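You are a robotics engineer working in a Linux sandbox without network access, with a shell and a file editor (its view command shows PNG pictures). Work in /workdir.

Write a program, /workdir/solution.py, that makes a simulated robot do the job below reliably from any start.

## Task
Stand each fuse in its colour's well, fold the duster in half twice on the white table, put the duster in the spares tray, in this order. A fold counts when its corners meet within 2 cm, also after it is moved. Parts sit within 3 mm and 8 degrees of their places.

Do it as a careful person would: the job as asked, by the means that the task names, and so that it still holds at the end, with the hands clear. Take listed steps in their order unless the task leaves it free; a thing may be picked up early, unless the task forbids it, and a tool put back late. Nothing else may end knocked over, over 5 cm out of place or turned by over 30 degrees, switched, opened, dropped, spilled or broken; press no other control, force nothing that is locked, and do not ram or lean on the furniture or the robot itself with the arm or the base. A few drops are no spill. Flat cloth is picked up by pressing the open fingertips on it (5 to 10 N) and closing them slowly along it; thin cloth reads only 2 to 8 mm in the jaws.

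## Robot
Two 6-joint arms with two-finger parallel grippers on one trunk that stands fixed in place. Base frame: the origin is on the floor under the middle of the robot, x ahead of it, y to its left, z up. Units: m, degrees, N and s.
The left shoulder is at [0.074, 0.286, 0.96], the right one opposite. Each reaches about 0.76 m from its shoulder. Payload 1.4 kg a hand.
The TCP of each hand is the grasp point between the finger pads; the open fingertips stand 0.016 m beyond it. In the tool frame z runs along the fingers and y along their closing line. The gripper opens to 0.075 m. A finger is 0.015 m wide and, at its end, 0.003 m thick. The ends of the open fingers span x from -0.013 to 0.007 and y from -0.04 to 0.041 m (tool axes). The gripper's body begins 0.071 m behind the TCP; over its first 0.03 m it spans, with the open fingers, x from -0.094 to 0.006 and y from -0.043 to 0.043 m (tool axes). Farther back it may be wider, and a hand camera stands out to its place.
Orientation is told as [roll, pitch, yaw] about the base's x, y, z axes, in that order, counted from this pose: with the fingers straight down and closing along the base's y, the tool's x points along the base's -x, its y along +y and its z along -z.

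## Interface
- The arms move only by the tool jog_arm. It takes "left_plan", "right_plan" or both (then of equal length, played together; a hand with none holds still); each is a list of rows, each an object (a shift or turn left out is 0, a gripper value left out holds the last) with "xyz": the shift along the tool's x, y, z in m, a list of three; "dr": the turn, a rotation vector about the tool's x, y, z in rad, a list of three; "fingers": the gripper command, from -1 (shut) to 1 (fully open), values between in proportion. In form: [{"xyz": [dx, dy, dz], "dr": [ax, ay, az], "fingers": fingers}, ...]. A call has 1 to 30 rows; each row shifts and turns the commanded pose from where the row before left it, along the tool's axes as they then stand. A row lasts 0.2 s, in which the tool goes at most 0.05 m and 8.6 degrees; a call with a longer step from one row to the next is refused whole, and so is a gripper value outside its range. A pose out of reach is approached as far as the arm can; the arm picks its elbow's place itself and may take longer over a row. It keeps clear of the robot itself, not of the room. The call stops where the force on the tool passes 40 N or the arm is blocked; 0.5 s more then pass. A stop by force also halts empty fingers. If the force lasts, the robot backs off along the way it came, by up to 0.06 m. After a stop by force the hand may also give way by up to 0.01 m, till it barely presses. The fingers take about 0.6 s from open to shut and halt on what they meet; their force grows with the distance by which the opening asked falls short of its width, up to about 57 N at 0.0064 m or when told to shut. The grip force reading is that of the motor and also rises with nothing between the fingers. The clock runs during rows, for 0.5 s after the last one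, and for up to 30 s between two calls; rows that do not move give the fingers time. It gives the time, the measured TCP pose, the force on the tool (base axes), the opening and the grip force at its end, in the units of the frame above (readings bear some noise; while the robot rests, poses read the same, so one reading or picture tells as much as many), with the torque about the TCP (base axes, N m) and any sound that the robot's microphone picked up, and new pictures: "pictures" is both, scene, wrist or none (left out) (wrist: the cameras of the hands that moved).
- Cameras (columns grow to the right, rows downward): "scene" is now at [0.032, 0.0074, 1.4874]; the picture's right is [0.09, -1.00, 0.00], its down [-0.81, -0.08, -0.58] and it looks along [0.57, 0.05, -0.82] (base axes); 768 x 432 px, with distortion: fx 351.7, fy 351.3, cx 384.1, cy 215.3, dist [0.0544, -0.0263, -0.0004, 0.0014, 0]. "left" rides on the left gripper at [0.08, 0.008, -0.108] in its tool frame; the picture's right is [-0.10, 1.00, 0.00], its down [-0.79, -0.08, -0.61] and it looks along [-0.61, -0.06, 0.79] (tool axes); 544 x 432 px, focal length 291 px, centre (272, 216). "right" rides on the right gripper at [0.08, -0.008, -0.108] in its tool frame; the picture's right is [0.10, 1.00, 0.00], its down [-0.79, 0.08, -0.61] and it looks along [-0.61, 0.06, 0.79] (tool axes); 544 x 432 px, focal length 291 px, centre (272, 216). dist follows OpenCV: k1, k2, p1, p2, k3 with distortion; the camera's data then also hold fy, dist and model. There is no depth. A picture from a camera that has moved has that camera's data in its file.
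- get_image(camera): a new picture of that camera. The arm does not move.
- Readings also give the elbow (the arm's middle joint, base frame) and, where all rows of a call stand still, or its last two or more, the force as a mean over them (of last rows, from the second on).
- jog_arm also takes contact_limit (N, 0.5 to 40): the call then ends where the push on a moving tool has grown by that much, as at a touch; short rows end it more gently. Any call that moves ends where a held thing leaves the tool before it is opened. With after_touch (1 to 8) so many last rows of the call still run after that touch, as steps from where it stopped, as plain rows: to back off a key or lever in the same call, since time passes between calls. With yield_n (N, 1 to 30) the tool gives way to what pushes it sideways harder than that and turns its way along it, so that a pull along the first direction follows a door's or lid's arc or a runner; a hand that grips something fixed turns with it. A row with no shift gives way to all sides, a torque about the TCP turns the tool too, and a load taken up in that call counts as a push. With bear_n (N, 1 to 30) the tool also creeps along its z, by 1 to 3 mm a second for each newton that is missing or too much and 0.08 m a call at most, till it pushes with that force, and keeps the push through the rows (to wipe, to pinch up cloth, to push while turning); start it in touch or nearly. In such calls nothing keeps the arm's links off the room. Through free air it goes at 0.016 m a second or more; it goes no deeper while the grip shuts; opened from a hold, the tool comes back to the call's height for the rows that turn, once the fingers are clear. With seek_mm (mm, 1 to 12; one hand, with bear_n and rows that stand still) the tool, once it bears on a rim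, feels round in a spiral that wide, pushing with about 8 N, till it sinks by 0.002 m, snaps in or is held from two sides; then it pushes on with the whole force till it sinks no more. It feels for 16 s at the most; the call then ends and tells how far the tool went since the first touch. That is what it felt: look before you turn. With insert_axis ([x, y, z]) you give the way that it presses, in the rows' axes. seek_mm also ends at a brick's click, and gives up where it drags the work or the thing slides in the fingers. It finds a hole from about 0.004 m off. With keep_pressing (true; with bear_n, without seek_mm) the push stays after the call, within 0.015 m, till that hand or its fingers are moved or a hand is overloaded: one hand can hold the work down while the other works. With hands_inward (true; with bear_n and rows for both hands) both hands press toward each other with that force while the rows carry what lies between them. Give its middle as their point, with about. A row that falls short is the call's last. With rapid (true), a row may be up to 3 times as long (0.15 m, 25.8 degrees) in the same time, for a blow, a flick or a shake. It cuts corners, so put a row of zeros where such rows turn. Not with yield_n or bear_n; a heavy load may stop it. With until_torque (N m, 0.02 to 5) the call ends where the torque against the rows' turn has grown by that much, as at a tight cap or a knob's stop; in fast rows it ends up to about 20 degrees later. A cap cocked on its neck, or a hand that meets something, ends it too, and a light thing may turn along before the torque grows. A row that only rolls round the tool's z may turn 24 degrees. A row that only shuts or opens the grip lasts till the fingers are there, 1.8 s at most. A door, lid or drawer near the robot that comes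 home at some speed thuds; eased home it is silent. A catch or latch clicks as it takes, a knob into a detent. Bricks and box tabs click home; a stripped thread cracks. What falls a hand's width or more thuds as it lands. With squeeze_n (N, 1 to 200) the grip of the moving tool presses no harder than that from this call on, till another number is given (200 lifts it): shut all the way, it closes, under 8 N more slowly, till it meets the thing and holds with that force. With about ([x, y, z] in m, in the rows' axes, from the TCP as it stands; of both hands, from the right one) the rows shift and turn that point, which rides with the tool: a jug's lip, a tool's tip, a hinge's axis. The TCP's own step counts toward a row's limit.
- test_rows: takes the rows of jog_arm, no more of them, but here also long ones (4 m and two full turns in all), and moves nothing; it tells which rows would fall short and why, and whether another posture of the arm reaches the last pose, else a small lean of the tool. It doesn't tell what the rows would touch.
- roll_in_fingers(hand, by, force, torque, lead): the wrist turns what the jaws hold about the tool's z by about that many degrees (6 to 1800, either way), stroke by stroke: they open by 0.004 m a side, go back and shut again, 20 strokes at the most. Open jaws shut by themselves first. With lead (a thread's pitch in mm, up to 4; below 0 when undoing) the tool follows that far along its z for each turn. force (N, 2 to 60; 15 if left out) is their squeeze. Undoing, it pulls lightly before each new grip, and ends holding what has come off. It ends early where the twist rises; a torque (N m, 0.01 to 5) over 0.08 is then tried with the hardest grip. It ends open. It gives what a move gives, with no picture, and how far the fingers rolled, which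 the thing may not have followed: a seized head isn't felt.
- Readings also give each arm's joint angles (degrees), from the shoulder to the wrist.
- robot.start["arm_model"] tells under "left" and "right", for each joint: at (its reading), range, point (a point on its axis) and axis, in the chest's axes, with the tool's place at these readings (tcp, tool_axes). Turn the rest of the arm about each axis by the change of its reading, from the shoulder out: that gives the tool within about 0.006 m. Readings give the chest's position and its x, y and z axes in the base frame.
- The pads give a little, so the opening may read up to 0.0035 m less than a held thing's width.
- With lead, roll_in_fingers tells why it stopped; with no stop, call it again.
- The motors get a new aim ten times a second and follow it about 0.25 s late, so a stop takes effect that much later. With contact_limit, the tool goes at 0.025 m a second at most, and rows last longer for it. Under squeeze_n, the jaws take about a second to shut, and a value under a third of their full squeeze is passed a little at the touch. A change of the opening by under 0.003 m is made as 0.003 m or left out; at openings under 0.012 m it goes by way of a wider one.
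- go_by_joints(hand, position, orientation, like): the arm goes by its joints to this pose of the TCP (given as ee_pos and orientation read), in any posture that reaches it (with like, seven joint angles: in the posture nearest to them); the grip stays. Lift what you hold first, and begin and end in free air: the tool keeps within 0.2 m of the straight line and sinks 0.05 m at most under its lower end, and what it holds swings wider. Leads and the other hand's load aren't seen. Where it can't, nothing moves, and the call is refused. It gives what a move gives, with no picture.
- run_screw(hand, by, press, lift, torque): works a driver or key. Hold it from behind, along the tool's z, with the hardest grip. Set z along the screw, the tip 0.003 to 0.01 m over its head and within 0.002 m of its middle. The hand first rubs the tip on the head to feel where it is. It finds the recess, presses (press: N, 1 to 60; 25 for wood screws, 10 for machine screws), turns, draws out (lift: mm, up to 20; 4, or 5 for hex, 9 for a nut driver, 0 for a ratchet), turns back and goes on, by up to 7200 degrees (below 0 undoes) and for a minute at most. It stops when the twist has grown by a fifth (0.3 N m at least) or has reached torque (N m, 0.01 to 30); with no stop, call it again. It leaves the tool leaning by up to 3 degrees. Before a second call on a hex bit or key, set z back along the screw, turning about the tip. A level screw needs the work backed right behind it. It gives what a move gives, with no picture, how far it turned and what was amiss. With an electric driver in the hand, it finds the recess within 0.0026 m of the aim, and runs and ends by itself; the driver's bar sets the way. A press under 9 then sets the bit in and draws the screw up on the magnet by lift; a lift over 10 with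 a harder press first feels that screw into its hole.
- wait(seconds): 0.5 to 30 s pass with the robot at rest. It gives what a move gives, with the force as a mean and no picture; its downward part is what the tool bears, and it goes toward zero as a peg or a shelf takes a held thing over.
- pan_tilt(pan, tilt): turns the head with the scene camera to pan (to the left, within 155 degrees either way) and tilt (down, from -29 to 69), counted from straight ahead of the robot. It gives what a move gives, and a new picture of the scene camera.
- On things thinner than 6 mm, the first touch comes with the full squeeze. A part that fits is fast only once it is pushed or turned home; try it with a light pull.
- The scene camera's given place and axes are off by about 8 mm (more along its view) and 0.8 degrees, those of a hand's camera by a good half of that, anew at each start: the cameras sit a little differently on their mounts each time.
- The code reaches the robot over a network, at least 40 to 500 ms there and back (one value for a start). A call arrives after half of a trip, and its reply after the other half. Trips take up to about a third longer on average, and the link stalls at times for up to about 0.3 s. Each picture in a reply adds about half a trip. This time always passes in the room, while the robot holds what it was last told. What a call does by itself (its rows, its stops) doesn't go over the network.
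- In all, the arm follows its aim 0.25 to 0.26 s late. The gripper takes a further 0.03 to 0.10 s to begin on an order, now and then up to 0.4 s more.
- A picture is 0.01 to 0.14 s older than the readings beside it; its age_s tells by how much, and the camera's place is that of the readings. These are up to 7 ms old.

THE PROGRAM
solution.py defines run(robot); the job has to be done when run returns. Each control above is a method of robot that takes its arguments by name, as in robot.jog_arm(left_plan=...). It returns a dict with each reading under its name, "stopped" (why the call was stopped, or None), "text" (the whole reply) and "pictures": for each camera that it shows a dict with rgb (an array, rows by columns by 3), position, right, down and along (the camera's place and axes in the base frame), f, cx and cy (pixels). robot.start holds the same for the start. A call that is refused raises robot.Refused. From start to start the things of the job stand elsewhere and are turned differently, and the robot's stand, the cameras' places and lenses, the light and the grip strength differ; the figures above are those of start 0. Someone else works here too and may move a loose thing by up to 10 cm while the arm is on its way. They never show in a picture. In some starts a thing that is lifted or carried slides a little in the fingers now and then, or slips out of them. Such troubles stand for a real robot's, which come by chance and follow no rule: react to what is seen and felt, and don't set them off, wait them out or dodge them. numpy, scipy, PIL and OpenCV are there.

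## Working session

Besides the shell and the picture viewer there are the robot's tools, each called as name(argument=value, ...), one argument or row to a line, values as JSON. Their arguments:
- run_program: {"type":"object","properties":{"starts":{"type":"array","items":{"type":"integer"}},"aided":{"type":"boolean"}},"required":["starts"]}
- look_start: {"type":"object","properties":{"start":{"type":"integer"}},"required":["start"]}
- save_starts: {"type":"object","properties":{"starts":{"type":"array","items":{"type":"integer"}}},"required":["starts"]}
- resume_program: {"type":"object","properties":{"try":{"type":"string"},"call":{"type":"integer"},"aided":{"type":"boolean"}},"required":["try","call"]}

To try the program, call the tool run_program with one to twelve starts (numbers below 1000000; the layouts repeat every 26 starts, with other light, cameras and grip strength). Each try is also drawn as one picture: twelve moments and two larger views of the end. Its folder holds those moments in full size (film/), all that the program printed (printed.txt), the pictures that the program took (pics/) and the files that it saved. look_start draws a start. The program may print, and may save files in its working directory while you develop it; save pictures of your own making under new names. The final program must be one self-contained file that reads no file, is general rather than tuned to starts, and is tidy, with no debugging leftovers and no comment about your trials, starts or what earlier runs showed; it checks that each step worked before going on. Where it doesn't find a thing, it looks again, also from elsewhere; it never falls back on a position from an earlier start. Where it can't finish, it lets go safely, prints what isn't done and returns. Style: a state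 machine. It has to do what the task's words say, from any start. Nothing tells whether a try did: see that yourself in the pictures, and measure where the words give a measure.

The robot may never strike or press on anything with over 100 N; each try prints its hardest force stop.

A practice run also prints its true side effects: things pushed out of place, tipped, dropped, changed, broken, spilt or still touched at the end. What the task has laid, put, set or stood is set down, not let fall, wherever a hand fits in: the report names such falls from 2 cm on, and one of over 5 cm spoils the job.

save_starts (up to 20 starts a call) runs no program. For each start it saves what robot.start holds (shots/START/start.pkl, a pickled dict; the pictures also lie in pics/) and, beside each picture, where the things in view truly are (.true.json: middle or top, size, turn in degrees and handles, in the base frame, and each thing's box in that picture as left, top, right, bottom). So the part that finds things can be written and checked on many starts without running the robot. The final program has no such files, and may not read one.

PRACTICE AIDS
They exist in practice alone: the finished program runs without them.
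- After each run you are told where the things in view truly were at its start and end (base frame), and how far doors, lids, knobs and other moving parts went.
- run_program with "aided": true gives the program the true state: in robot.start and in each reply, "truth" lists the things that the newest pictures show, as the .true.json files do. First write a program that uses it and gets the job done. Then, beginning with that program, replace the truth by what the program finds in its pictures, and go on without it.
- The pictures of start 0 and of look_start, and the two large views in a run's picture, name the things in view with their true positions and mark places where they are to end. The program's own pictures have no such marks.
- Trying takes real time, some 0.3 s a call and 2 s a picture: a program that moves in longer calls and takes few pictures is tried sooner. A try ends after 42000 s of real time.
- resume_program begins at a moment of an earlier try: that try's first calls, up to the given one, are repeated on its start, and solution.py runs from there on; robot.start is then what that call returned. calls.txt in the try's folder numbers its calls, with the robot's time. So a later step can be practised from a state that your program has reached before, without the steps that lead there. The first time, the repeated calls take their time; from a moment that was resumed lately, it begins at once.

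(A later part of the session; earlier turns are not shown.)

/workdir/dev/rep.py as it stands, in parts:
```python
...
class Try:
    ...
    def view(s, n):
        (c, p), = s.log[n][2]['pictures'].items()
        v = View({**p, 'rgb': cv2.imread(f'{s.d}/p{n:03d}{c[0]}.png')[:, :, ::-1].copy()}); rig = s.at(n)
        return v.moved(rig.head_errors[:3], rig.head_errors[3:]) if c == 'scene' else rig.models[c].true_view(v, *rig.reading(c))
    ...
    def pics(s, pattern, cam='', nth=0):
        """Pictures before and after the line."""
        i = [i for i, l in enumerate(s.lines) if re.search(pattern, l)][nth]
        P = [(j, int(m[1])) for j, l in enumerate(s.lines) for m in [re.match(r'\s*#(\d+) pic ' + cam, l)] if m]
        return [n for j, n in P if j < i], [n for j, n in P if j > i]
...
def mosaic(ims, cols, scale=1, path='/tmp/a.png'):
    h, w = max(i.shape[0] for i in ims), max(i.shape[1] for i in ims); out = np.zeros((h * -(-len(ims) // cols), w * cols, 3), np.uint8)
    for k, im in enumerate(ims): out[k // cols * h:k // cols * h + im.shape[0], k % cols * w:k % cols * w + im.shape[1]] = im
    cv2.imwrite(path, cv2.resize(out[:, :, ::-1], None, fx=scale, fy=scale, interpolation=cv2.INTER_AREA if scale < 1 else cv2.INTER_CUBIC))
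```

```bash
cd /workdir && cat src/c_rig.py src/d_cloth_vision.py src/z_main.py; cat dev/w1.py; cat dev/rep.py
```

```text
# ------------------------------------------------------------------------------------ the robot

class ArmModel:
    """Where a hand and its camera truly are, given what the motors read.

    The errors are the six joints' offsets, and the camera's shift and turn on its mount."""
    SPREAD = np.array([0.012] * 3 + [0.03, 0.03, 0.035] + [0.004] * 3 + [0.006] * 3)
    SAG = np.array([0, 0.018, 0.022, 0.03, 0, 0])     # rad per kg m of load on a joint

    def __init__(self, hand, errors=np.zeros(12)):
        self.hand, self.errors = hand, errors

    def levers(self, position, axes):
        """What each joint's turn does to the tool, and how far each joint sags."""
        _, joints, points = posture(self.hand, position, axes)
        masses = ((0.9, points[2], 2), (0.7, points[3], 3), (0.9, points[4] + 0.06 * axes[:, 2], 6))
        load = sum(mass * (np.cross(place - points, -UP) * joints).sum(1) * (np.arange(6) < after)
                   for mass, place, after in masses)
        return np.cross(joints, position - points), joints, self.SAG * load

    def correction(self, levers):
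        shifts, turns, sag = levers
        return (self.errors[:6] + sag) @ shifts, (self.errors[:6] + sag) @ turns

    def true_pose(self, position, axes):
        shift, rotation = self.correction(self.levers(position, axes))
        return position + shift, turn(rotation) @ axes

    def reading_for(self, position, axes):
        reading = position, axes
        for _ in range(2):
            shift, rotation = self.correction(self.levers(*reading))
            reading = position - shift, turn(-rotation) @ axes
        return reading

    def mounted(self, view, axes):
        return view.moved(axes @ self.errors[6:9], axes @ self.errors[9:])

    def true_view(self, view, position, axes, levers=None):
        levers = self.levers(position, axes) if levers is None else levers
        return self.mounted(view, axes).moved(*self.correction(levers), position)


def calibrate(shots, tips, scene, tray):
    """Fit both arms' errors, the scene camera's and the tray's place to views of the rings.

    shots: (hand, view, TCP as read, axes as read, rings); tips: for each hand, one of its shots
    with the pixels of its open fingertips; scene: (view, rings). Gives the arms' models, the
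    scene camera's errors, the tray, and the misfit that is left in the worst view, in pixels."""
    spread = np.concatenate([ArmModel.SPREAD, ArmModel.SPREAD, [0.008] * 3, [0.012] * 3,
                             [0.1, 0.1, 0.1, 10]])
    levers = [ArmModel(hand).levers(position, axes) for hand, _, position, axes, _ in shots]

    def unpack(x):
        return ({'left': ArmModel('left', x[:12]), 'right': ArmModel('right', x[12:24])}, x[24:30],
                Tray(tray.origin + x[30:33], tray.yaw + x[33], tray.order))

    def misfits(x):
        models, head, placed = unpack(x)
        parts = [ring_misfit(models[hand].true_view(view, position, axes, lever), rings, placed)
                 for (hand, view, position, axes, rings), lever in zip(shots, levers)]
        parts.append(ring_misfit(scene[0].moved(head[:3], head[3:]), scene[1], placed))
        for hand, (view, position, axes, pixels) in tips.items():
            seen = models[hand].mounted(view, axes).project(position + OPEN_APEXES @ axes.T)
            parts.append(3 * (seen - pixels).ravel())
        return parts

    x = np.zeros(len(spread))
    for scale, rounds in ((100, 3), (8, 2), (1.5, 4)):
        x = robust_fit(lambda x: np.concatenate([*misfits(x), x / spread]), x, spread, scale, rounds)
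    return *unpack(x), max(np.abs(part).mean() for part in misfits(x)[:len(shots)])


class Rig:
    """The robot, moved and read in the calibrated frame.

    Friction holds each joint back from its command by up to its play. The rig keeps count of this
    slack and takes it up wherever a joint has to turn round."""
    PLAY = np.radians([0.2, 0.75, 0.58, 0.6, 0.35, 0.35])

    def __init__(self, robot):
        self.robot, self.reply = robot, robot.start
        self.models = {hand: ArmModel(hand) for hand in HANDS}
        self.head_errors = np.zeros(6)
        self.aim = {hand: (self.reading(hand), np.zeros(6)) for hand in HANDS}

    def reading(self, hand):
        return np.array(self.reply[hand + '_ee_pos']), axes_of(*self.reply[hand + '_orientation'])

    def pose(self, hand):
        return self.models[hand].true_pose(*self.reading(hand))

    def fingertips(self, hand):
        position, axes = self.pose(hand)
        return position + axes @ FINGERTIPS

    def opening(self, hand):
        return self.reply[hand + '_grip_width']

    def picture(self, camera):
        """A new picture, with the camera's place as the robot tells it."""
        reply = self.robot.get_image(camera=camera)
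        self.reply = {**self.reply, **reply}
        return View(reply['pictures'][camera])

    def look(self, camera):
        view = self.picture(camera)
        if camera == 'scene':
            return view.moved(self.head_errors[:3], self.head_errors[3:])
        return self.models[camera].true_view(view, *self.reading(camera))

    def jog(self, plans, **options):
        """Play rows; tells whether all of them ran."""
        for first in range(0, len(next(iter(plans.values()))), 30):
            rows = {hand + '_plan': plan[first:first + 30] for hand, plan in plans.items()}
            self.reply = self.robot.jog_arm(**rows, **options)
            cut = bool(self.reply['stopped']) or 'out of reach' in self.reply['text']
            if cut or 'bear_n' in options:
                self.aim.update({hand: (self.reading(hand), np.zeros(6)) for hand in plans})
            if cut:
                return False
        return True

    def rows(self, hand, poses):
        """The rows that lead a hand through poses (as read), from the first of them on."""
        angles = np.radians([posture(hand, *pose)[0] for pose in poses])
        aim, slack = self.aim[hand]
        slack = np.clip(slack + np.radians(posture(hand, *aim)[0]) - angles[0], -self.PLAY, self.PLAY)
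        rows, sent = [], None
        for pose, change in zip(poses, np.diff(angles, axis=0, prepend=angles[:1])):
            slack = np.clip(slack + np.clip(8 * change, -self.PLAY, self.PLAY), -self.PLAY, self.PLAY)
            command = jointed(hand, *pose, slack)
            if sent:
                rows.append({'xyz': ((command[0] - sent[0]) @ sent[1]).tolist(),
                             'dr': (turn_between(sent[1], command[1]) @ sent[1]).tolist()})
            sent = command
        self.aim[hand] = poses[-1], slack
        return rows

    def move(self, routes, step=0.034, opening=None, onward=False, **options):
        """Lead hands through poses, leg by leg together; tells whether they got through.

        A move starts from where a hand is, which takes out what it missed by; or, onward, from
        where it was last sent, which keeps the pull or push that it has. The jaws take on an
        opening at the start, or one for each leg."""
        paths = {hand: [self.aim[hand][0] if onward else self.reading(hand)] for hand in routes}
        first_rows = [0]
        for leg in zip(*routes.values()):
            ways = {}
            for hand, pose in zip(routes, leg):
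                start, goal = paths[hand][-1], self.models[hand].reading_for(*pose)
                ways[hand] = start, goal[0] - start[0], turn_between(start[1], goal[1])
            count = 1 + int(max(max(np.linalg.norm(shift) / step, np.linalg.norm(rotation) / 0.11)
                                for _, shift, rotation in ways.values()))
            first_rows.append(first_rows[-1] + count)
            for hand, (start, shift, rotation) in ways.items():
                paths[hand] += [(start[0] + share * shift, turn(share * rotation) @ start[1])
                                for share in np.arange(1, count + 1) / count]
        plans = {hand: self.rows(hand, path) for hand, path in paths.items()}
        if opening is not None:
            for plan in plans.values():
                for row, width in zip(first_rows, np.atleast_1d(opening)):
                    plan[row]['fingers'] = fingers(width)
        return self.jog(plans, **options)

    def shift(self, hand, by, **options):
        position, axes = self.pose(hand)
        return self.move({hand: [(position + by, axes)]}, **options)

    def arrive(self, goals, within=0.002, passes=3):
        """Lower hands onto poses; tells whether they are now that near.

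        Every joint comes from the side that it would go on from, so that a hand stays true
        further down. A hand that misses comes again, with the miss taken off."""
        for _ in range(passes):
            routes = {}
            for hand, goal in goals.items():
                shifts, turns, _ = self.models[hand].levers(*goal)
                rates = np.linalg.solve(np.hstack([shifts, turns]).T, [*-UP, 0, 0, 0])
                routes[hand] = [jointed(hand, *goal, np.where(rates < -0.1, 2, -2) * self.PLAY), goal]
            if not self.move(routes, step=0.006):
                return False
            misses = {hand: self.pose(hand)[0] - goal[0] for hand, goal in goals.items()}
            note('   arrive', {hand: 1e3 * miss for hand, miss in misses.items()},
                 [np.degrees(turn_between(self.pose(h)[1], goals[h][1])).round(1) for h in goals])
            goals = {hand: goal for hand, goal in goals.items()
                     if np.linalg.norm(misses[hand] * [1, 1, 0.4]) > within
                     or np.linalg.norm(turn_between(self.pose(hand)[1], goal[1])) > 0.02}
            if not goals:
                return True
        return False

    def route(self, hand, position, axes, level):
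        """Poses that lead up to a level, across, and down to a pose, all within reach."""
        start, first = self.pose(hand)
        rotation = turn_between(first, axes)
        count = 1 + int(max(gap(start, position) / 0.06, np.linalg.norm(rotation) / 0.3))
        way = []
        for share in np.linspace(0, 1, count + 1):
            point = start + share * (position - start)
            way.append(within_reach(hand, at_level(point, max(point[2], level)),
                                    turn(share * rotation) @ first))
        if start[2] > level - 0.01:
            way.pop(0)
        if position[2] >= level:
            way.pop()
        return way + [(position, axes)]

    def travel(self, goals, level, **options):
        """Take hands to poses through free air, no lower on the way than a level."""
        routes = {hand: self.route(hand, *goal, level) for hand, goal in goals.items()}
        legs = max(len(route) for route in routes.values())
        return self.move({hand: route + route[-1:] * (legs - len(route))
                          for hand, route in routes.items()}, **options)

    def press(self, spots, force):
        """Press fingertips on spots (point, axes); gives how much higher they rest, or None."""
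        above = {hand: tips_at(point + 0.016 * UP, axes) for hand, (point, axes) in spots.items()}
        self.move({hand: [pose] for hand, pose in above.items()}, step=0.02)
        self.arrive(above, passes=2)
        if any(np.linalg.norm((self.pose(hand)[0] - above[hand][0]) * [1, 1, 0.5]) > 0.01
               for hand in spots):
            return None
        rises = dict.fromkeys(spots, 0.0)
        for _ in range(3):
            self.move({hand: [pressing(hand, point + rises[hand] * UP, axes, force)]
                       for hand, (point, axes) in spots.items()}, step=0.006, onward=True)
            before, rises = rises, {hand: self.fingertips(hand)[2] - spots[hand][0][2] for hand in spots}
            note('   pressed', {h: (np.round(1e3 * (self.fingertips(h) - spots[h][0]), 1),
                                    self.reply[h + '_wrist_force'][2]) for h in spots})
            if all(abs(rises[hand] - before[hand]) < 0.003 for hand in spots):
                break
        return rises

    def grip(self, hands, opening, **options):
        self.jog({hand: [{'fingers': fingers(opening)}] for hand in hands}, **options)


def jointed(hand, position, axes, changes):
    """A pose after small changes (rad) of the joints."""
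    _, joints, points = posture(hand, position, axes)
    return position + changes @ np.cross(joints, position - points), turn(changes @ joints) @ axes


def pressing(hand, point, axes, force):
    """The pose to ask for, so that the soft joints press the fingertips straight down on a point."""
    position, _ = tips_at(point, axes)
    _, joints, points = posture(hand, position, axes)
    torques = np.cross(joints, point - points) @ (-force * UP)
    return jointed(hand, position, axes, torques / JOINT_STIFFNESS)


def fingers(opening):
    return float(np.clip(2 * opening / FULL_OPENING - 1, -1, 1))


def within_reach(hand, position, axes):
    """This pose, or else the nearest one within reach that is leaned outward or lies higher."""
    side = np.cross(unit(flat(position - ARM_BASE[hand])), UP)
    options = sorted(itertools.product(range(0, 61, 4), (0, 0.02, 0.04, 0.06, 0.08)),
                     key=lambda option: option[0] + 300 * option[1])
    for lean, rise in options:
        pose = position + rise * UP, turn(np.radians(lean) * side) @ axes
        if reachable(hand, *pose, elbow=30):
            return pose
    return position, axes


def viewpoint(hand, target, axes, distance, lowest, slant=17):
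    """A pose, near these axes, whose camera sees a target at a slant (degrees) to the fingers."""
    sight = CAMERA_IN_TOOL + distance * toward(90 + slant)[[0, 2, 1]]
    side = np.cross(unit(flat(target - ARM_BASE[hand])), UP)
    for lean in sorted(range(-12, 70, 3), key=abs):
        leaned = turn(np.radians(lean) * side) @ axes
        position = target - leaned @ sight
        position[2] = max(position[2], lowest)
        if reachable(hand, position, leaned):
            return position, leaned
    return None




# ------------------------------------------------------------------------------------ the duster

class Corner:
    """A square corner of the duster's outline: its tip, the way that it points, and how plain it is."""

    def __init__(self, tip, bearing, plainness=1.0):
        self.tip, self.bearing, self.plainness = np.asarray(tip, float), float(bearing), plainness

    def inside(self, depth):
        return self.tip - depth * toward(self.bearing)


class Outline:
    """The duster as one picture shows it, laid onto a level plane."""

    def __init__(self, view, middle, half=0.45, cell=0.0015):
        self.plan = Plan(middle, half, cell)
        self.rgb, self.seen = view.sample(self.plan.points), view.shows(self.plan.points, 2)
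        red, green, blue = np.moveaxis(view.rgb.astype(np.float32), 2, 0)
        orange = ndimage.binary_dilation(colour_masks(view.rgb)['orange'] & (blue < 0.7 * red))
        warmth = view.sample(self.plan.points, (red - blue) * orange) * self.seen
        plain = cv2.dilate(warmth, np.ones((7, 7), np.uint8))
        labels, count = ndimage.label((warmth > 0.5 * plain) & (warmth > 25))
        sizes = np.bincount(labels.ravel(), minlength=2)[1:]
        self.mask = ndimage.binary_fill_holes(labels == 1 + sizes.argmax())
        self.area = self.mask.sum() * cell ** 2
        rims = cv2.findContours(self.mask.astype(np.uint8), cv2.RETR_EXTERNAL, cv2.CHAIN_APPROX_NONE)[0]
        cells = rims[0][:, 0] if rims else np.zeros((0, 2), int)
        self.rim = self.plan.point(cells)
        self.edge = self.rim[ndimage.binary_erosion(self.seen, iterations=3)[cells[:, 1], cells[:, 0]]]

    def corners(self, side=0.03):
        """The places where two straight edges of this length meet squarely, the plainest first."""
        count, found = int(side / self.plan.cell), []
        if len(self.rim) < 6 * count:
            return found
        before, after = np.roll(self.rim, count, 0) - self.rim, np.roll(self.rim, -count, 0) - self.rim
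        bend = np.arctan2(np.cross(before, after)[:, 2], (before * after).sum(1)) % (2 * np.pi)
        for index in np.nonzero((bend == ndimage.minimum_filter1d(bend, count, mode='wrap'))
                                & (bend < 2.2))[0]:
            lines = []
            for way in (-1, 1):
                points = self.rim[(index + way * np.arange(3, count + 1)) % len(self.rim), :2]
                _, spread, axes = np.linalg.svd(points - points.mean(0), full_matrices=False)
                along = axes[0] * np.sign(axes[0] @ (points[-1] - points[0]))
                lines.append((points.mean(0), along, spread[1] / np.sqrt(len(points))))
            (first, one, rough), (second, other, rougher) = lines
            angle = np.degrees(np.arccos(np.clip(one @ other, -1, 1)))
            if abs(angle - 90) < 35:
                tip = first + one * np.linalg.solve(np.array([one, -other]).T, second - first)[0]
                tip = at_level(tip, self.rim[0, 2])
                misfit = np.array([(angle - 90) / 20, rough / 0.0012, rougher / 0.0012,
                                   gap(tip, self.rim[index]) / 0.006])
                found.append(Corner(tip, heading(-one - other), np.exp(-0.5 * misfit @ misfit)))
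        return sorted(found, key=lambda corner: -corner.plainness)

    def square_corner(self, guess, play=0):
        """The corner near a guess and turned from it by no more than play (degrees), or None."""
        fits = [self.fitted(Corner(guess.tip, guess.bearing + by)) for by in range(-play, play + 1, 3)]
        return max(filter(None, fits), default=None,
                   key=lambda corner: corner.plainness - 0.005 * abs(corner.bearing - guess.bearing))

    def fitted(self, guess, reach=0.045):
        """The corner near a guess, as its two edges place it, even if its tip is bent; or None."""
        rim = self.edge[np.linalg.norm(flat(self.edge - guess.tip), axis=1) < reach]
        if len(rim) < 20:
            return None
        tip = rim[np.argmax(rim @ toward(guess.bearing))]
        normals, scatters, lengths = (toward(guess.bearing + 45), toward(guess.bearing - 45)), [], []
        for _ in range(2):
            for normal, along in (normals, normals[::-1]):
                out, back = (self.edge - tip) @ normal, (tip - self.edge) @ along
                edge = out[(back > 0.008) & (back < 0.032) & (np.abs(out) < 0.014)]
                if len(edge) < 0.012 / self.plan.cell:
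                    return None
                shift = np.median(edge)
                tip = tip + shift * normal
                scatters.append(np.median(np.abs(edge - shift)))
                lengths.append(np.exp(-((out - shift)[(back > 0) & (back < 0.07)] / 0.003) ** 2).sum())
        plainness = sum(lengths[2:]) * self.plan.cell / 0.14
        return Corner(tip, guess.bearing, plainness) if max(scatters[2:]) < 0.003 else None

    def farthest(self, bearing):
        return Corner(self.rim[np.argmax(self.rim @ toward(bearing))], bearing)

    def across(self, frame):
        """How long the cloth is along a heading, through a point on it; None if that isn't seen."""
        depth, left = frame.local(self.edge)
        near, far = (depth[(np.abs(left) < 0.015) & (way * depth > 0)] for way in (-1, 1))
        return np.median(far) - np.median(near) if len(near) and len(far) else None

    def box(self, yaw):
        """The rectangle that fits, turned near to a yaw: its near right corner, depth and width."""
        yaw += wrapped(cv2.minAreaRect(self.rim[:, :2].astype(np.float32))[2] - yaw, 90)
        middle = Frame(self.plan.points[self.mask].mean(0), yaw)
        local = middle.local(self.rim)
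        (near, far), (right, left) = [
            [np.median(out[(way * out > 0) & (np.abs(along) <= 0.7 * np.abs(along).max())])
             for way in (-1, 1)] for out, along in (local, local[::-1])]
        return Frame(middle.point(near, right), yaw), far - near, left - right


class Pinch:
    """A way of taking flat cloth: one fingertip pins it down while the outer one sweeps in to it.

    outer is 1 for the finger on the hand's left, -1 for the other, and 0 if both are to sweep."""
    OPENING, FORCE = 0.052, 7

    def __init__(self, hand, pin, yaw, outer, layers=1):
        self.thickness = layers * PRESSED_LAYER
        self.pin, self.yaw, self.outer = pin + self.thickness * UP, yaw, outer
        for self.lean in range(0, 51, 2):
            spots = self.spot(self.OPENING), self.spot(self.OPENING, 0.025), self.spot(0.02)
            if all(reachable(hand, *tips_at(*spot), elbow=30) for spot in spots):
                break

    def spot(self, opening, rise=0.0):
        """The point between the fingertips, and axes tilted to keep the outer one on the table."""
        span = opening + 0.0046
        tilt = min(np.degrees((self.thickness + 0.00125) / span) - 1, 11)
        axes = stance(self.yaw, self.lean, self.outer * tilt)
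        return self.pin + self.outer * axes[:, 1] * span / 2 + rise * UP, axes




def run(robot):
    job = Job(robot)
    job.run(job.find_tray)
def survey_fuses(self): return self.choose_places
Job.survey_fuses = survey_fuses
def pinch_heap(self, old=Job.pinch_heap): return old(self) if self.tries['spread the duster'] < 3 and not self.tries['make the second fold'] else None
Job.pinch_heap = pinch_heap
def place_strip(self, old=Job.place_strip): return old(self) if self.tries['make the second fold'] < 2 else None
Job.place_strip = place_strip
def place_square(self, old=Job.place_square): return old(self) if self.tries['put the duster in the tray'] < 2 and self.tray.clearance(self.duster.origin) > 0 else None
Job.place_square = place_square
TABLE = [dict()]
def drop_step(self, old=Job.drop_step): return old(self) if self.folds < 2 else None
Job.drop_step = drop_step
"""Offline access to a try: T = Try(run, start); T.view(n), T.corners(n), T.tips(hand, n), T.job(state)"""
import glob, re, pickle, sys, os
src = ''.join(open(f).read() for f in sorted(glob.glob('/workdir/src/[a-y]_*.py'))) + open('/workdir/dev/wrap.py').read()
exec(src, globals())
def note(*a): pass
class Try:
    def __init__(s, run, start):
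        s.d = f'/workdir/runs/{int(run):03d}_start{start}'; s.start = start; s.run = run
        s.log = pickle.load(open(s.d + '/log.pkl', 'rb')); s.trace = open(s.d + '/trace.txt').read(); s.lines = s.trace.split('\n')
        s.states = [l.split() for l in open(s.d + '/states.txt')]
        s.rig = Rig.__new__(Rig); s.rig.__dict__.update(_load(s.states[-1][2])[2])
    def job(s, name, k=0):
        j = Job.__new__(Job); j.__dict__.update(_load([r for r in s.states if r[1] == name][k][2])[1]); j.rig = s.rig; return j
    def at(s, n):
        r = {}
        for k in range(max(1, n - 6), n + 1): r.update(s.log.get(k, (0, 0, {}))[2])
        s.rig.reply = r; return s.rig
    def view(s, n):
        (c, p), = s.log[n][2]['pictures'].items()
        v = View({**p, 'rgb': cv2.imread(f'{s.d}/p{n:03d}{c[0]}.png')[:, :, ::-1].copy()}); rig = s.at(n)
        return v.moved(rig.head_errors[:3], rig.head_errors[3:]) if c == 'scene' else rig.models[c].true_view(v, *rig.reading(c))
    def corners(s, n):
        for k in range(n, 0, -1):
            for t in s.log.get(k, (0, 0, {}))[2].get('truth') or []:
                if t['name'] == 'duster': return np.array(t['own_corners'])
    def pics(s, pattern, cam='', nth=0):
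        """Pictures before and after the line."""
        i = [i for i, l in enumerate(s.lines) if re.search(pattern, l)][nth]
        P = [(j, int(m[1])) for j, l in enumerate(s.lines) for m in [re.match(r'\s*#(\d+) pic ' + cam, l)] if m]
        return [n for j, n in P if j < i], [n for j, n in P if j > i]
def tries(*runs):
    for run in runs:
        for d in sorted(glob.glob(f'/workdir/runs/{int(run):03d}_start*'), key=lambda d: int(d.split('start')[-1])):
            if os.path.exists(d + '/log.pkl'): yield Try(run, int(d.split('start')[-1]))
mm = lambda v: np.round(1e3 * np.asarray(v, float)).astype(int)
def mosaic(ims, cols, scale=1, path='/tmp/a.png'):
    h, w = max(i.shape[0] for i in ims), max(i.shape[1] for i in ims); out = np.zeros((h * -(-len(ims) // cols), w * cols, 3), np.uint8)
    for k, im in enumerate(ims): out[k // cols * h:k // cols * h + im.shape[0], k % cols * w:k % cols * w + im.shape[1]] = im
    cv2.imwrite(path, cv2.resize(out[:, :, ::-1], None, fx=scale, fy=scale, interpolation=cv2.INTER_AREA if scale < 1 else cv2.INTER_CUBIC))
```

```bash
cd /workdir && python dev/at.py 62 take_square 1,2,3,4 4 0.6 - 370 367 376 378
```

```text
(1036, 1304, 3)
```

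View /tmp/a.png

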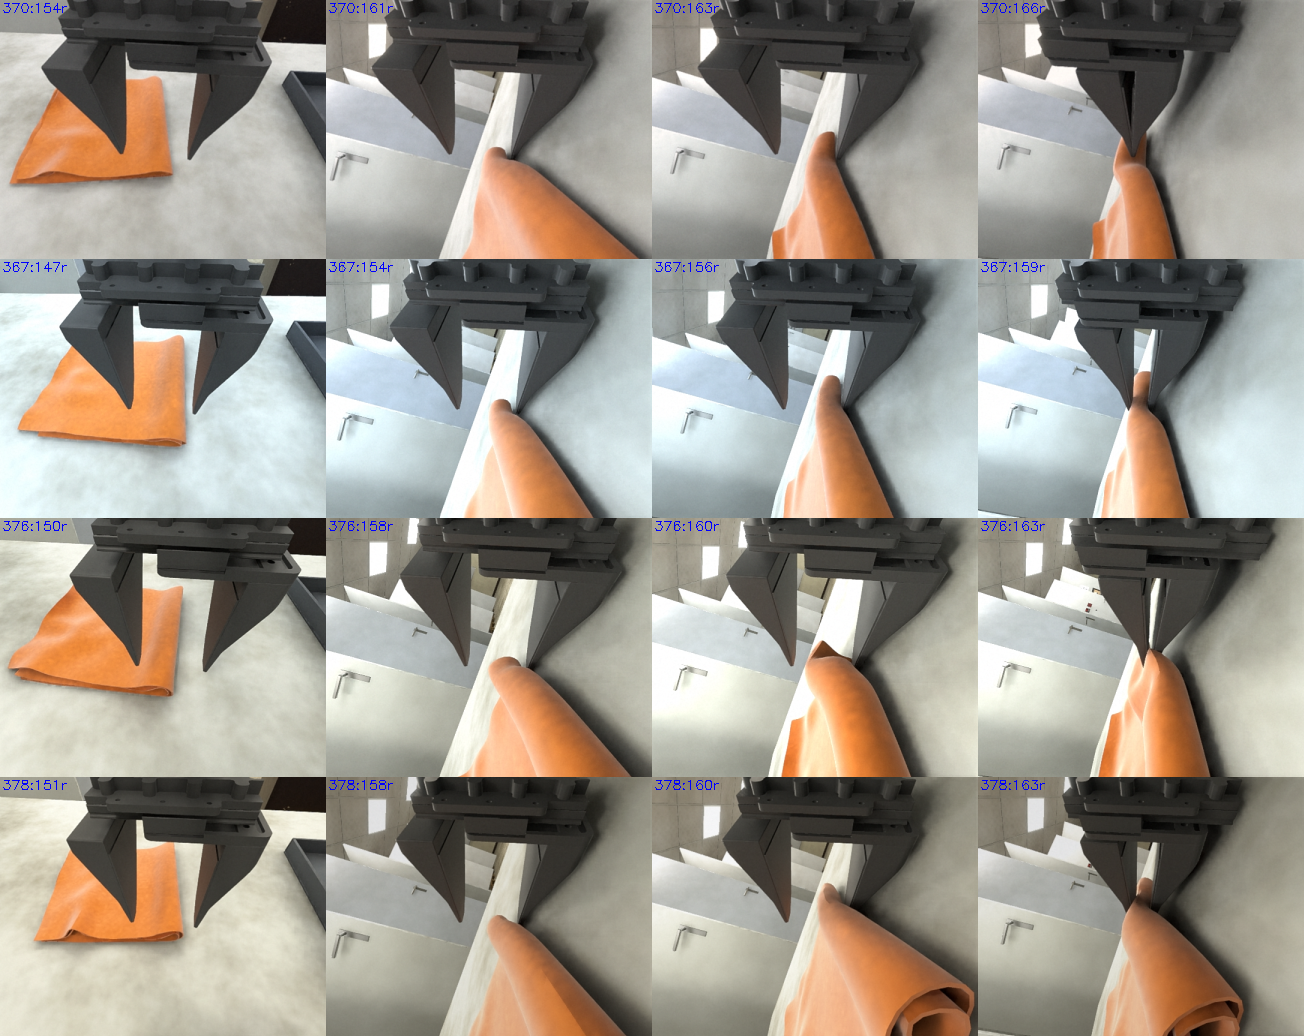

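```bash
cd /workdir; cat dev/f3.sh; ls runs | sed 's/_start.*//' | uniq -c | awk '{printf "%s:%s ", $2, $1}'
```

```text
#!/bin/bash
R=$(printf %03d $1)
for d in /workdir/runs/${R}_start*; do echo -n "${d##*start} "; sed -n '/fold_over/,/^survey \[/p' $d/trace.txt | awk '/^TRUTH/{match($0,/2-3 \[[^]]*\]/); t=substr($0,RSTART+4,RLENGTH-4); if(a==1){printf "open %s ", t; a=2}} /landed/{printf "landed %s ", t} /alone/{printf "alone %s ", t; a=1} /^survey/{print "end", t}'; done
004:1 005:1 006:1 007:1 008:2 009:6 010:4 011:4 012:8 013:4 014:1 015:1 016:1 017:1 018:1 019:1 020:1 021:1 022:1 023:1 024:1 025:1 026:1 027:1 028:1 029:1 030:1 031:12 032:1 033:1 034:12 035:12 036:12 037:12 038:12 039:1 040:1 041:1 042:1 043:1 044:1 045:1 046:1 047:1 048:1 049:1 050:8 051:9 052:12 053:12 054:1 055:1 056:1 057:1 058:1 059:1 060:1 061:1 062:12 
```

```bash
cd /workdir && dev/f3.sh 62; cat dev/wrap.py; sed -n '/raise_end/,/take_square/p' runs/062_start382/trace.txt | cut -c1-220 | head -90
```

```text
365 landed [17 -7 44] alone [18 -6 44] open [11 -5 40] end [4 8 5]
367 landed [14 -1 48] alone [14 -1 48] open [8 9 44] end [2 26 1]
368 landed [9 -5 48] alone [14 3 47] open [12 1 49] end [-2 8 14]
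369 landed [21 -2 43] alone [26 9 43] open [17 12 39] end [10 19 4]
370 landed [13 -19 46] alone [16 -16 46] open [10 -10 43] end [3 -7 5]
372 landed [13 2 48] alone [11 5 48] open [9 10 39] end [9 13 6]
373 landed [21 -20 25] alone [21 -20 25] open [22 -40 23] end [8 28 -6]
375 landed [-13 -8 44] alone [-8 -9 44] open [-9 -5 45] end [-19 -1 5]
376 landed [14 -4 46] alone [21 8 46] open [15 16 44] end [4 21 1]
378 landed [8 -2 48] alone [11 1 48] open [6 7 45] end [-6 6 7]
382 landed [20 9 38] alone [23 12 38] open [18 19 40] end [9 31 3]
383 landed [16 -13 43] alone [24 -14 43] open [19 -1 39] end [3 1 4]


# ---- development wrapper
import pickle, base64, time, zlib, traceback
np.set_printoptions(precision=4, suppress=True, linewidth=200)
def _fmt(a):
    if isinstance(a, (float, np.floating)): return '%.4g' % a
    if isinstance(a, np.ndarray): return '[' + ' '.join(_fmt(x) if a.ndim > 1 else '%g' % round(float(x), 4) for x in a) + ']'
    if isinstance(a, dict): return '{' + ', '.join(f'{k}: {_fmt(v)}' for k, v in a.items()) + '}'
    if isinstance(a, (list, tuple)): return '(' + ', '.join(_fmt(v) for v in a) + ')'
    return str(a)
def note(*a):
    with open('trace.txt', 'a') as f: f.write(' '.join(_fmt(x) for x in a) + '\n')
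TRUTH = {}
def in_tool(job):
    if 'duster' not in TRUTH: return ''
    c = np.array(TRUTH['duster']['own_corners']); b = job.place.yaw; M = np.array([toward(b), toward(b + 90), UP])
    return 'rel tips ' + _fmt(np.round(1e3 * (c[1:3] - job.rig.fingertips('right')) @ M.T))
def far_tip(job, jaws, tip=None):
    b = job.place.yaw; M = np.array([toward(b), toward(b + 90), UP])
    if tip is None:
        v = job.rig.look('right')
        if job.folds == 2: return ''
        tip = Outline(v, at_level(job.place.point(0.02, 0.02), job.felt['right'] + LAYER), 0.1, 0.001).farthest(b - 135).tip
    if 'duster' not in TRUTH: return ''
    c = np.array(TRUTH['duster']['own_corners'])[2]; low = job.rig.fingertips('right') - job.rig.pose('right')[1][:, 1] * (job.rig.opening('right') + 0.0046) / 2
    return 'seen-true ' + _fmt(np.round(1e3 * M @ (tip - c))) + (' true-tip ' + _fmt(np.round(1e3 * M @ (c - low))) if jaws else '')
LAST = [None]
def truth_note(b):
    if LAST[0] == TRUTH['duster']['own_corners']: return
    LAST[0] = TRUTH['duster']['own_corners']
    t = TRUTH['duster']; c = np.array(t['own_corners']); M = np.array([toward(b), toward(b + 90), UP])
    rel = lambda i, j: np.round(1e3 * M @ (c[i] - c[j])).astype(int)
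    note('TRUTH', np.round(1e3 * (c - [0, 0, 0.74])).astype(int), 'top', round(1e3 * (t.get('top_z') - 0.74)), '| 0-3', rel(0, 3), '1-2', rel(1, 2), '2-3', rel(2, 3), 'spread', round(1e3 * max(np.linalg.norm(a - b) for a in c for b in c)))
def peek(job, cams):
    for c in cams: job.rig.look(c)
    return ''
class Spy:
    def __init__(s, robot, n=0):
        s._r, s.n, s.start, s.Refused, s.log, s.rig = robot, n, robot.start, robot.Refused, {}, None
        for t in robot.start.get('truth') or []: TRUTH[t['name']] = t
    def __getattr__(s, name):
        def call(**kw):
            s.n += 1
            r = getattr(s._r, name)(**kw)
            for c, p in (r.get('pictures') or {}).items(): cv2.imwrite(f'p{s.n:03d}{c[0]}.png', p['rgb'][:, :, ::-1]); note(f'  #{s.n} pic {c}')
            for t in r.get('truth') or []:
                TRUTH[t['name']] = t
                if t['name'] == 'duster' and s.job.place: truth_note(s.job.place.yaw if s.job.folds else s.job.bench.yaw)
            s.log[s.n] = (name, kw, {k: ({c: {a: b for a, b in p.items() if a != 'rgb'} for c, p in v.items()} if k == 'pictures' else v) for k, v in r.items()})
            extra = [l[:170] for l in r['text'].split('\n') if l and not any(l.startswith(k) for k in ('clock', 'left_', 'right_', 'chest', 'head', 'left joints', 'right joints'))]
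            if name == 'jog_arm' and extra: note(f'  #{s.n} !', *extra)
            return r
        return call
def run(robot):
    call, blob = RESUME[min(RESUME, key=lambda t: abs(t - robot.start['clock']))] if RESUME else (0, '')
    spy = Spy(robot, call); job = spy.job = Job(spy); state = 'find_tray'
    if 'TABLE' in globals():
        import os, re
        m = re.search(r'start(\d+)', os.getcwd()); v = TABLE[int(m[1]) // 26 % len(TABLE) if m else int(os.environ.get('V', 0))]; globals().update(v); note('variant', v)
    if RESUME:
        state, saved, rig = _load(blob)
        job.__dict__.update(saved); job.rig.__dict__.update(rig)
    state = START_STATE or state
    def traced(f):
        def g():
            note(f"#{spy.n} t={job.rig.reply['clock']:.0f} {f.__name__}")
            with open('states.txt', 'a') as out: out.write(f'{spy.n} {f.__name__} ' + _dump((f.__name__, {k: v for k, v in job.__dict__.items() if k != 'rig' and not callable(v)}, {k: v for k, v in job.rig.__dict__.items() if k not in ('robot', 'reply')})) + f" {job.rig.reply['clock']}\n")
            if f.__name__ == STOP_STATE: return None
            nxt = f()
            return nxt and traced(nxt)
        return g
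    try: job.run(traced(getattr(job, state)))
    except Exception as e: note(traceback.format_exc()); print('CRASH', repr(e)[:200])
    finally: pickle.dump(spy.log, open('log.pkl', 'wb'))
import io
class _P(pickle.Pickler):
    def persistent_id(s, o):
        return o.__name__ if isinstance(o, type) and globals().get(o.__name__) is o and o.__module__ == Job.__module__ else None
    def reducer_override(s, o):
        return NotImplemented
class _U(pickle.Unpickler):
    def persistent_load(s, name): return globals()[name]
def _dump(x):
    b = io.BytesIO(); _P(b, 2).dump(x); return base64.b64encode(zlib.compress(b.getvalue())).decode()
def _load(text): return _U(io.BytesIO(zlib.decompress(base64.b64decode(text)))).load()
#93 t=178 raise_end
  #96 pic left
  corner left ([558.4 123.7 744.2], [-0 -3 0], -3, 0.9918)
  #97 pic right
  corner right ([387.6 80.6 746.3], [3 1 0], 0, 0.9243)
   arrive {left: [-2.1877 1.1309 -7.2612]} ([-0.3 -0.5 0])
   arrive {left: [-3.2831 0.3306 -8.0565]} ([-0.3 -0.9 -0])
   pressed {left: ([-7.4 1.1 -3.9], 9.4)}
   pressed {left: ([-7.2 1.4 -4.3], 12)}
TRUTH [[328 429 19] [414 71 8] [409 66 1] [330 423 9]] top 21 | 0-3 [0 6 10] 1-2 [6 4 7] 2-3 [-16 -365 -8] spread 372
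   closed {left: (4.6, 12, [-0 -13 0])}
TRUTH [[328 430 19] [423 77 12] [420 70 1] [330 423 9]] top 31 | 0-3 [0 7 10] 1-2 [5 6 11] 2-3 [-4 -364 -8] spread 372
#104 t=198 take_corners
  #105 pic right
   end [0.407 0.0775 0.7423] seen-true [-6 7 3]
   arrive {right: [1.1608 0.7755 -0.4015]} ([-0.3 -0.1 -0.1])
   pressed {right: ([1.2 1.1 1.1], 4.7)}
  #111 pic right
   slid [7 -4 0] seen-true [-7 11 3] true-tip [-61 -43 -3]
TRUTH [[328 430 19] [419 85 31] [412 78 24] [330 423 9]] top 31 | 0-3 [0 7 10] 1-2 [9 5 7] 2-3 [-10 -354 15] spread 362
  #113 pic right
   slid [5 0 4] seen-true [41 -16 -20] true-tip [-21 -33 17]
TRUTH [[328 430 19] [419 83 30] [414 80 30] [330 423 9]] top 30 | 0-3 [0 7 10] 1-2 [6 2 0] 2-3 [-8 -353 21] spread 361
  #116 pic right
  #117 pic scene
   closed {right: (2.5, 0)}  rel tips [[-13 -35 11] [-18 -36 11]]
#117 t=210 fold_over
TRUTH [[410 141 20] [465 -103 188] [462 -106 190] [412 135 9]] top 190 | 0-3 [0 6 11] 1-2 [4 2 -2] 2-3 [-14 -246 181] spread 306
  #119 pic scene
TRUTH [[410 141 20] [465 -103 188] [462 -107 190] [412 135 9]] top 190 | 0-3 [0 6 11] 1-2 [4 3 -2] 2-3 [-14 -247 181] spread 306
   stack [0.4191 0.1514 0.7406] rel tips [[-19 -6 31] [-23 -9 33]]
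TRUTH [[410 127 20] [482 7 170] [480 5 175] [413 121 9]] top 175 | 0-3 [-1 7 11] 1-2 [2 1 -5] 2-3 [35 -129 166] spread 213
TRUTH [[410 127 20] [463 77 120] [461 78 126] [413 121 9]] top 126 | 0-3 [-1 7 11] 1-2 [2 -1 -6] 2-3 [35 -54 117] spread 134
  #122 pic left
  corner left None
  #123 pic right
  corner right None
TRUTH [[410 127 20] [457 99 90] [455 100 96] [413 121 9]] top 96 | 0-3 [-1 7 11] 1-2 [2 -1 -6] 2-3 [35 -31 87] spread 99
  #125 pic left
  corner left None
  #126 pic right
  corner right None
TRUTH [[410 127 20] [466 56 131] [464 57 137] [413 121 9]] top 137 | 0-3 [-1 7 11] 1-2 [2 -1 -6] 2-3 [33 -75 128] spread 152
  #128 pic left
  corner left None
  #129 pic right
  corner right ([401.8 155.1 746.3], [-17 4 0], 0, 0.3209)
TRUTH [[410 127 20] [431 126 56] [428 129 60] [413 121 9]] top 60 | 0-3 [-1 7 11] 1-2 [2 -4 -4] 2-3 [17 4 51] spread 54
TRUTH [[410 127 21] [433 131 42] [430 135 47] [413 121 9]] top 47 | 0-3 [-1 7 12] 1-2 [2 -5 -5] 2-3 [20 9 38] spread 44
   arrive {left: [1.7755 0.5243 -3.6057], right: [1.23 0.5046 0.8458]} ([-0.1 0.4 0.1], [0.2 0.4 0.3])
TRUTH [[411 127 20] [433 131 42] [430 135 47] [413 121 9]] top 47 | 0-3 [0 6 11] 1-2 [2 -5 -5] 2-3 [20 9 38] spread 44
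   arrive {left: [3.3255 1.9308 -4.2618]} ([-0.2 0.5 0.1])
  #133 pic left
  #134 pic right
   aimed {left: [558.5 146.9 757.6], right: [450.7 128.9 763.3]} 
   landed rel tips [[-17 7 19] [-18 11 24]]
TRUTH [[411 127 21] [433 131 42] [430 135 47] [413 121 9]] top 47 | 0-3 [0 6 12] 1-2 [2 -5 -5] 2-3 [20 9 38] spread 44
TRUTH [[407 122 20] [433 131 42] [430 135 47] [411 117 9]] top 47 | 0-3 [-3 6 11] 1-2 [2 -5 -5] 2-3 [23 12 38] spread 46
  #137 pic left
TRUTH [[407 122 19] [433 131 42] [430 135 47] [411 117 9]] top 47 | 0-3 [-3 6 10] 1-2 [2 -5 -5] 2-3 [23 12 38] spread 46
   released 
   alone rel tips [[-17 7 19] [-18 11 24]]
TRUTH [[406 122 19] [424 138 41] [422 140 49] [410 117 9]] top 49 | 0-3 [-3 6 10] 1-2 [1 -2 -8] 2-3 [18 19 40] spread 48
TRUTH [[400 121 12] [404 147 1] [404 146 13] [403 114 10]] top 20 | 0-3 [-1 8 2] 1-2 [0 1 -12] 2-3 [9 31 3] spread 34
  #141 pic right
   released 
#141 t=240 survey_duster
  #144 pic scene
survey [0.4721 -0.0264 0.7406] 25.02 size 0.1982 0.1948 1.003
   in tray ([70.2887 299.163], [247.443 462.911])
#144 t=249 place_square
   arrive {right: [1.9666 1.3799 -1.7476]} ([0.1 0.6 -0.3])
   arrive {right: [-2.1864 -1.9574 -7.5331]} ([0.5 -0.5 0.1])
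TRUTH [[400 121 12] [404 147 1] [404 146 12] [403 114 10]] top 19 | 0-3 [-1 8 2] 1-2 [0 1 -11] 2-3 [9 31 2] spread 34
   pressed {right: ([-3.8 -1.9 -1.7], 8.6)}
TRUTH [[367 194 12] [379 218 1] [379 217 12] [369 187 10]] top 19 | 0-3 [0 7 2] 1-2 [0 1 -11] 2-3 [17 26 2] spread 34
#152 t=267 take_square
```

```bash
cd /workdir && python -c "import mujoco" ; nproc; which gcc g++ cc clang; python -c "import numba"; cat > /tmp/q.py <<'E'
exec(open('/workdir/dev/rep.py').read())
ims=[]
for st in (382,367,370):
    T=Try(62,st)
    b,a=T.pics('fold_over'); 
    s=T.pics('fold_over','scene')[1]
    l=T.pics('landed','left')[0][-1]; r=T.pics('landed','right')[0][-1]
    r1=T.pics('fold_over','right')[1][0]
    for n in (s[0],r1,l,r):
        im=T.view(n).rgb
        if im.shape[1]>600: im=cv2.resize(im[60:276,200:472],None,fx=2,fy=2)
        ims.append(im)
mosaic(ims,4,0.7)
E
python /tmp/q.py
```

```text
2which: no gcc in (/usr/local/sbin:/usr/local/bin:/usr/sbin:/usr/bin:/sbin:/bin)
which: no g++ in (/usr/local/sbin:/usr/local/bin:/usr/sbin:/usr/bin:/sbin:/bin)
which: no cc in (/usr/local/sbin:/usr/local/bin:/usr/sbin:/usr/bin:/sbin:/bin)
which: no clang in (/usr/local/sbin:/usr/local/bin:/usr/sbin:/usr/bin:/sbin:/bin)
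Traceback (most recent call last):
  File "<string>", line 1, in <module>
    import numba
ModuleNotFoundError: No module named 'numba'
```

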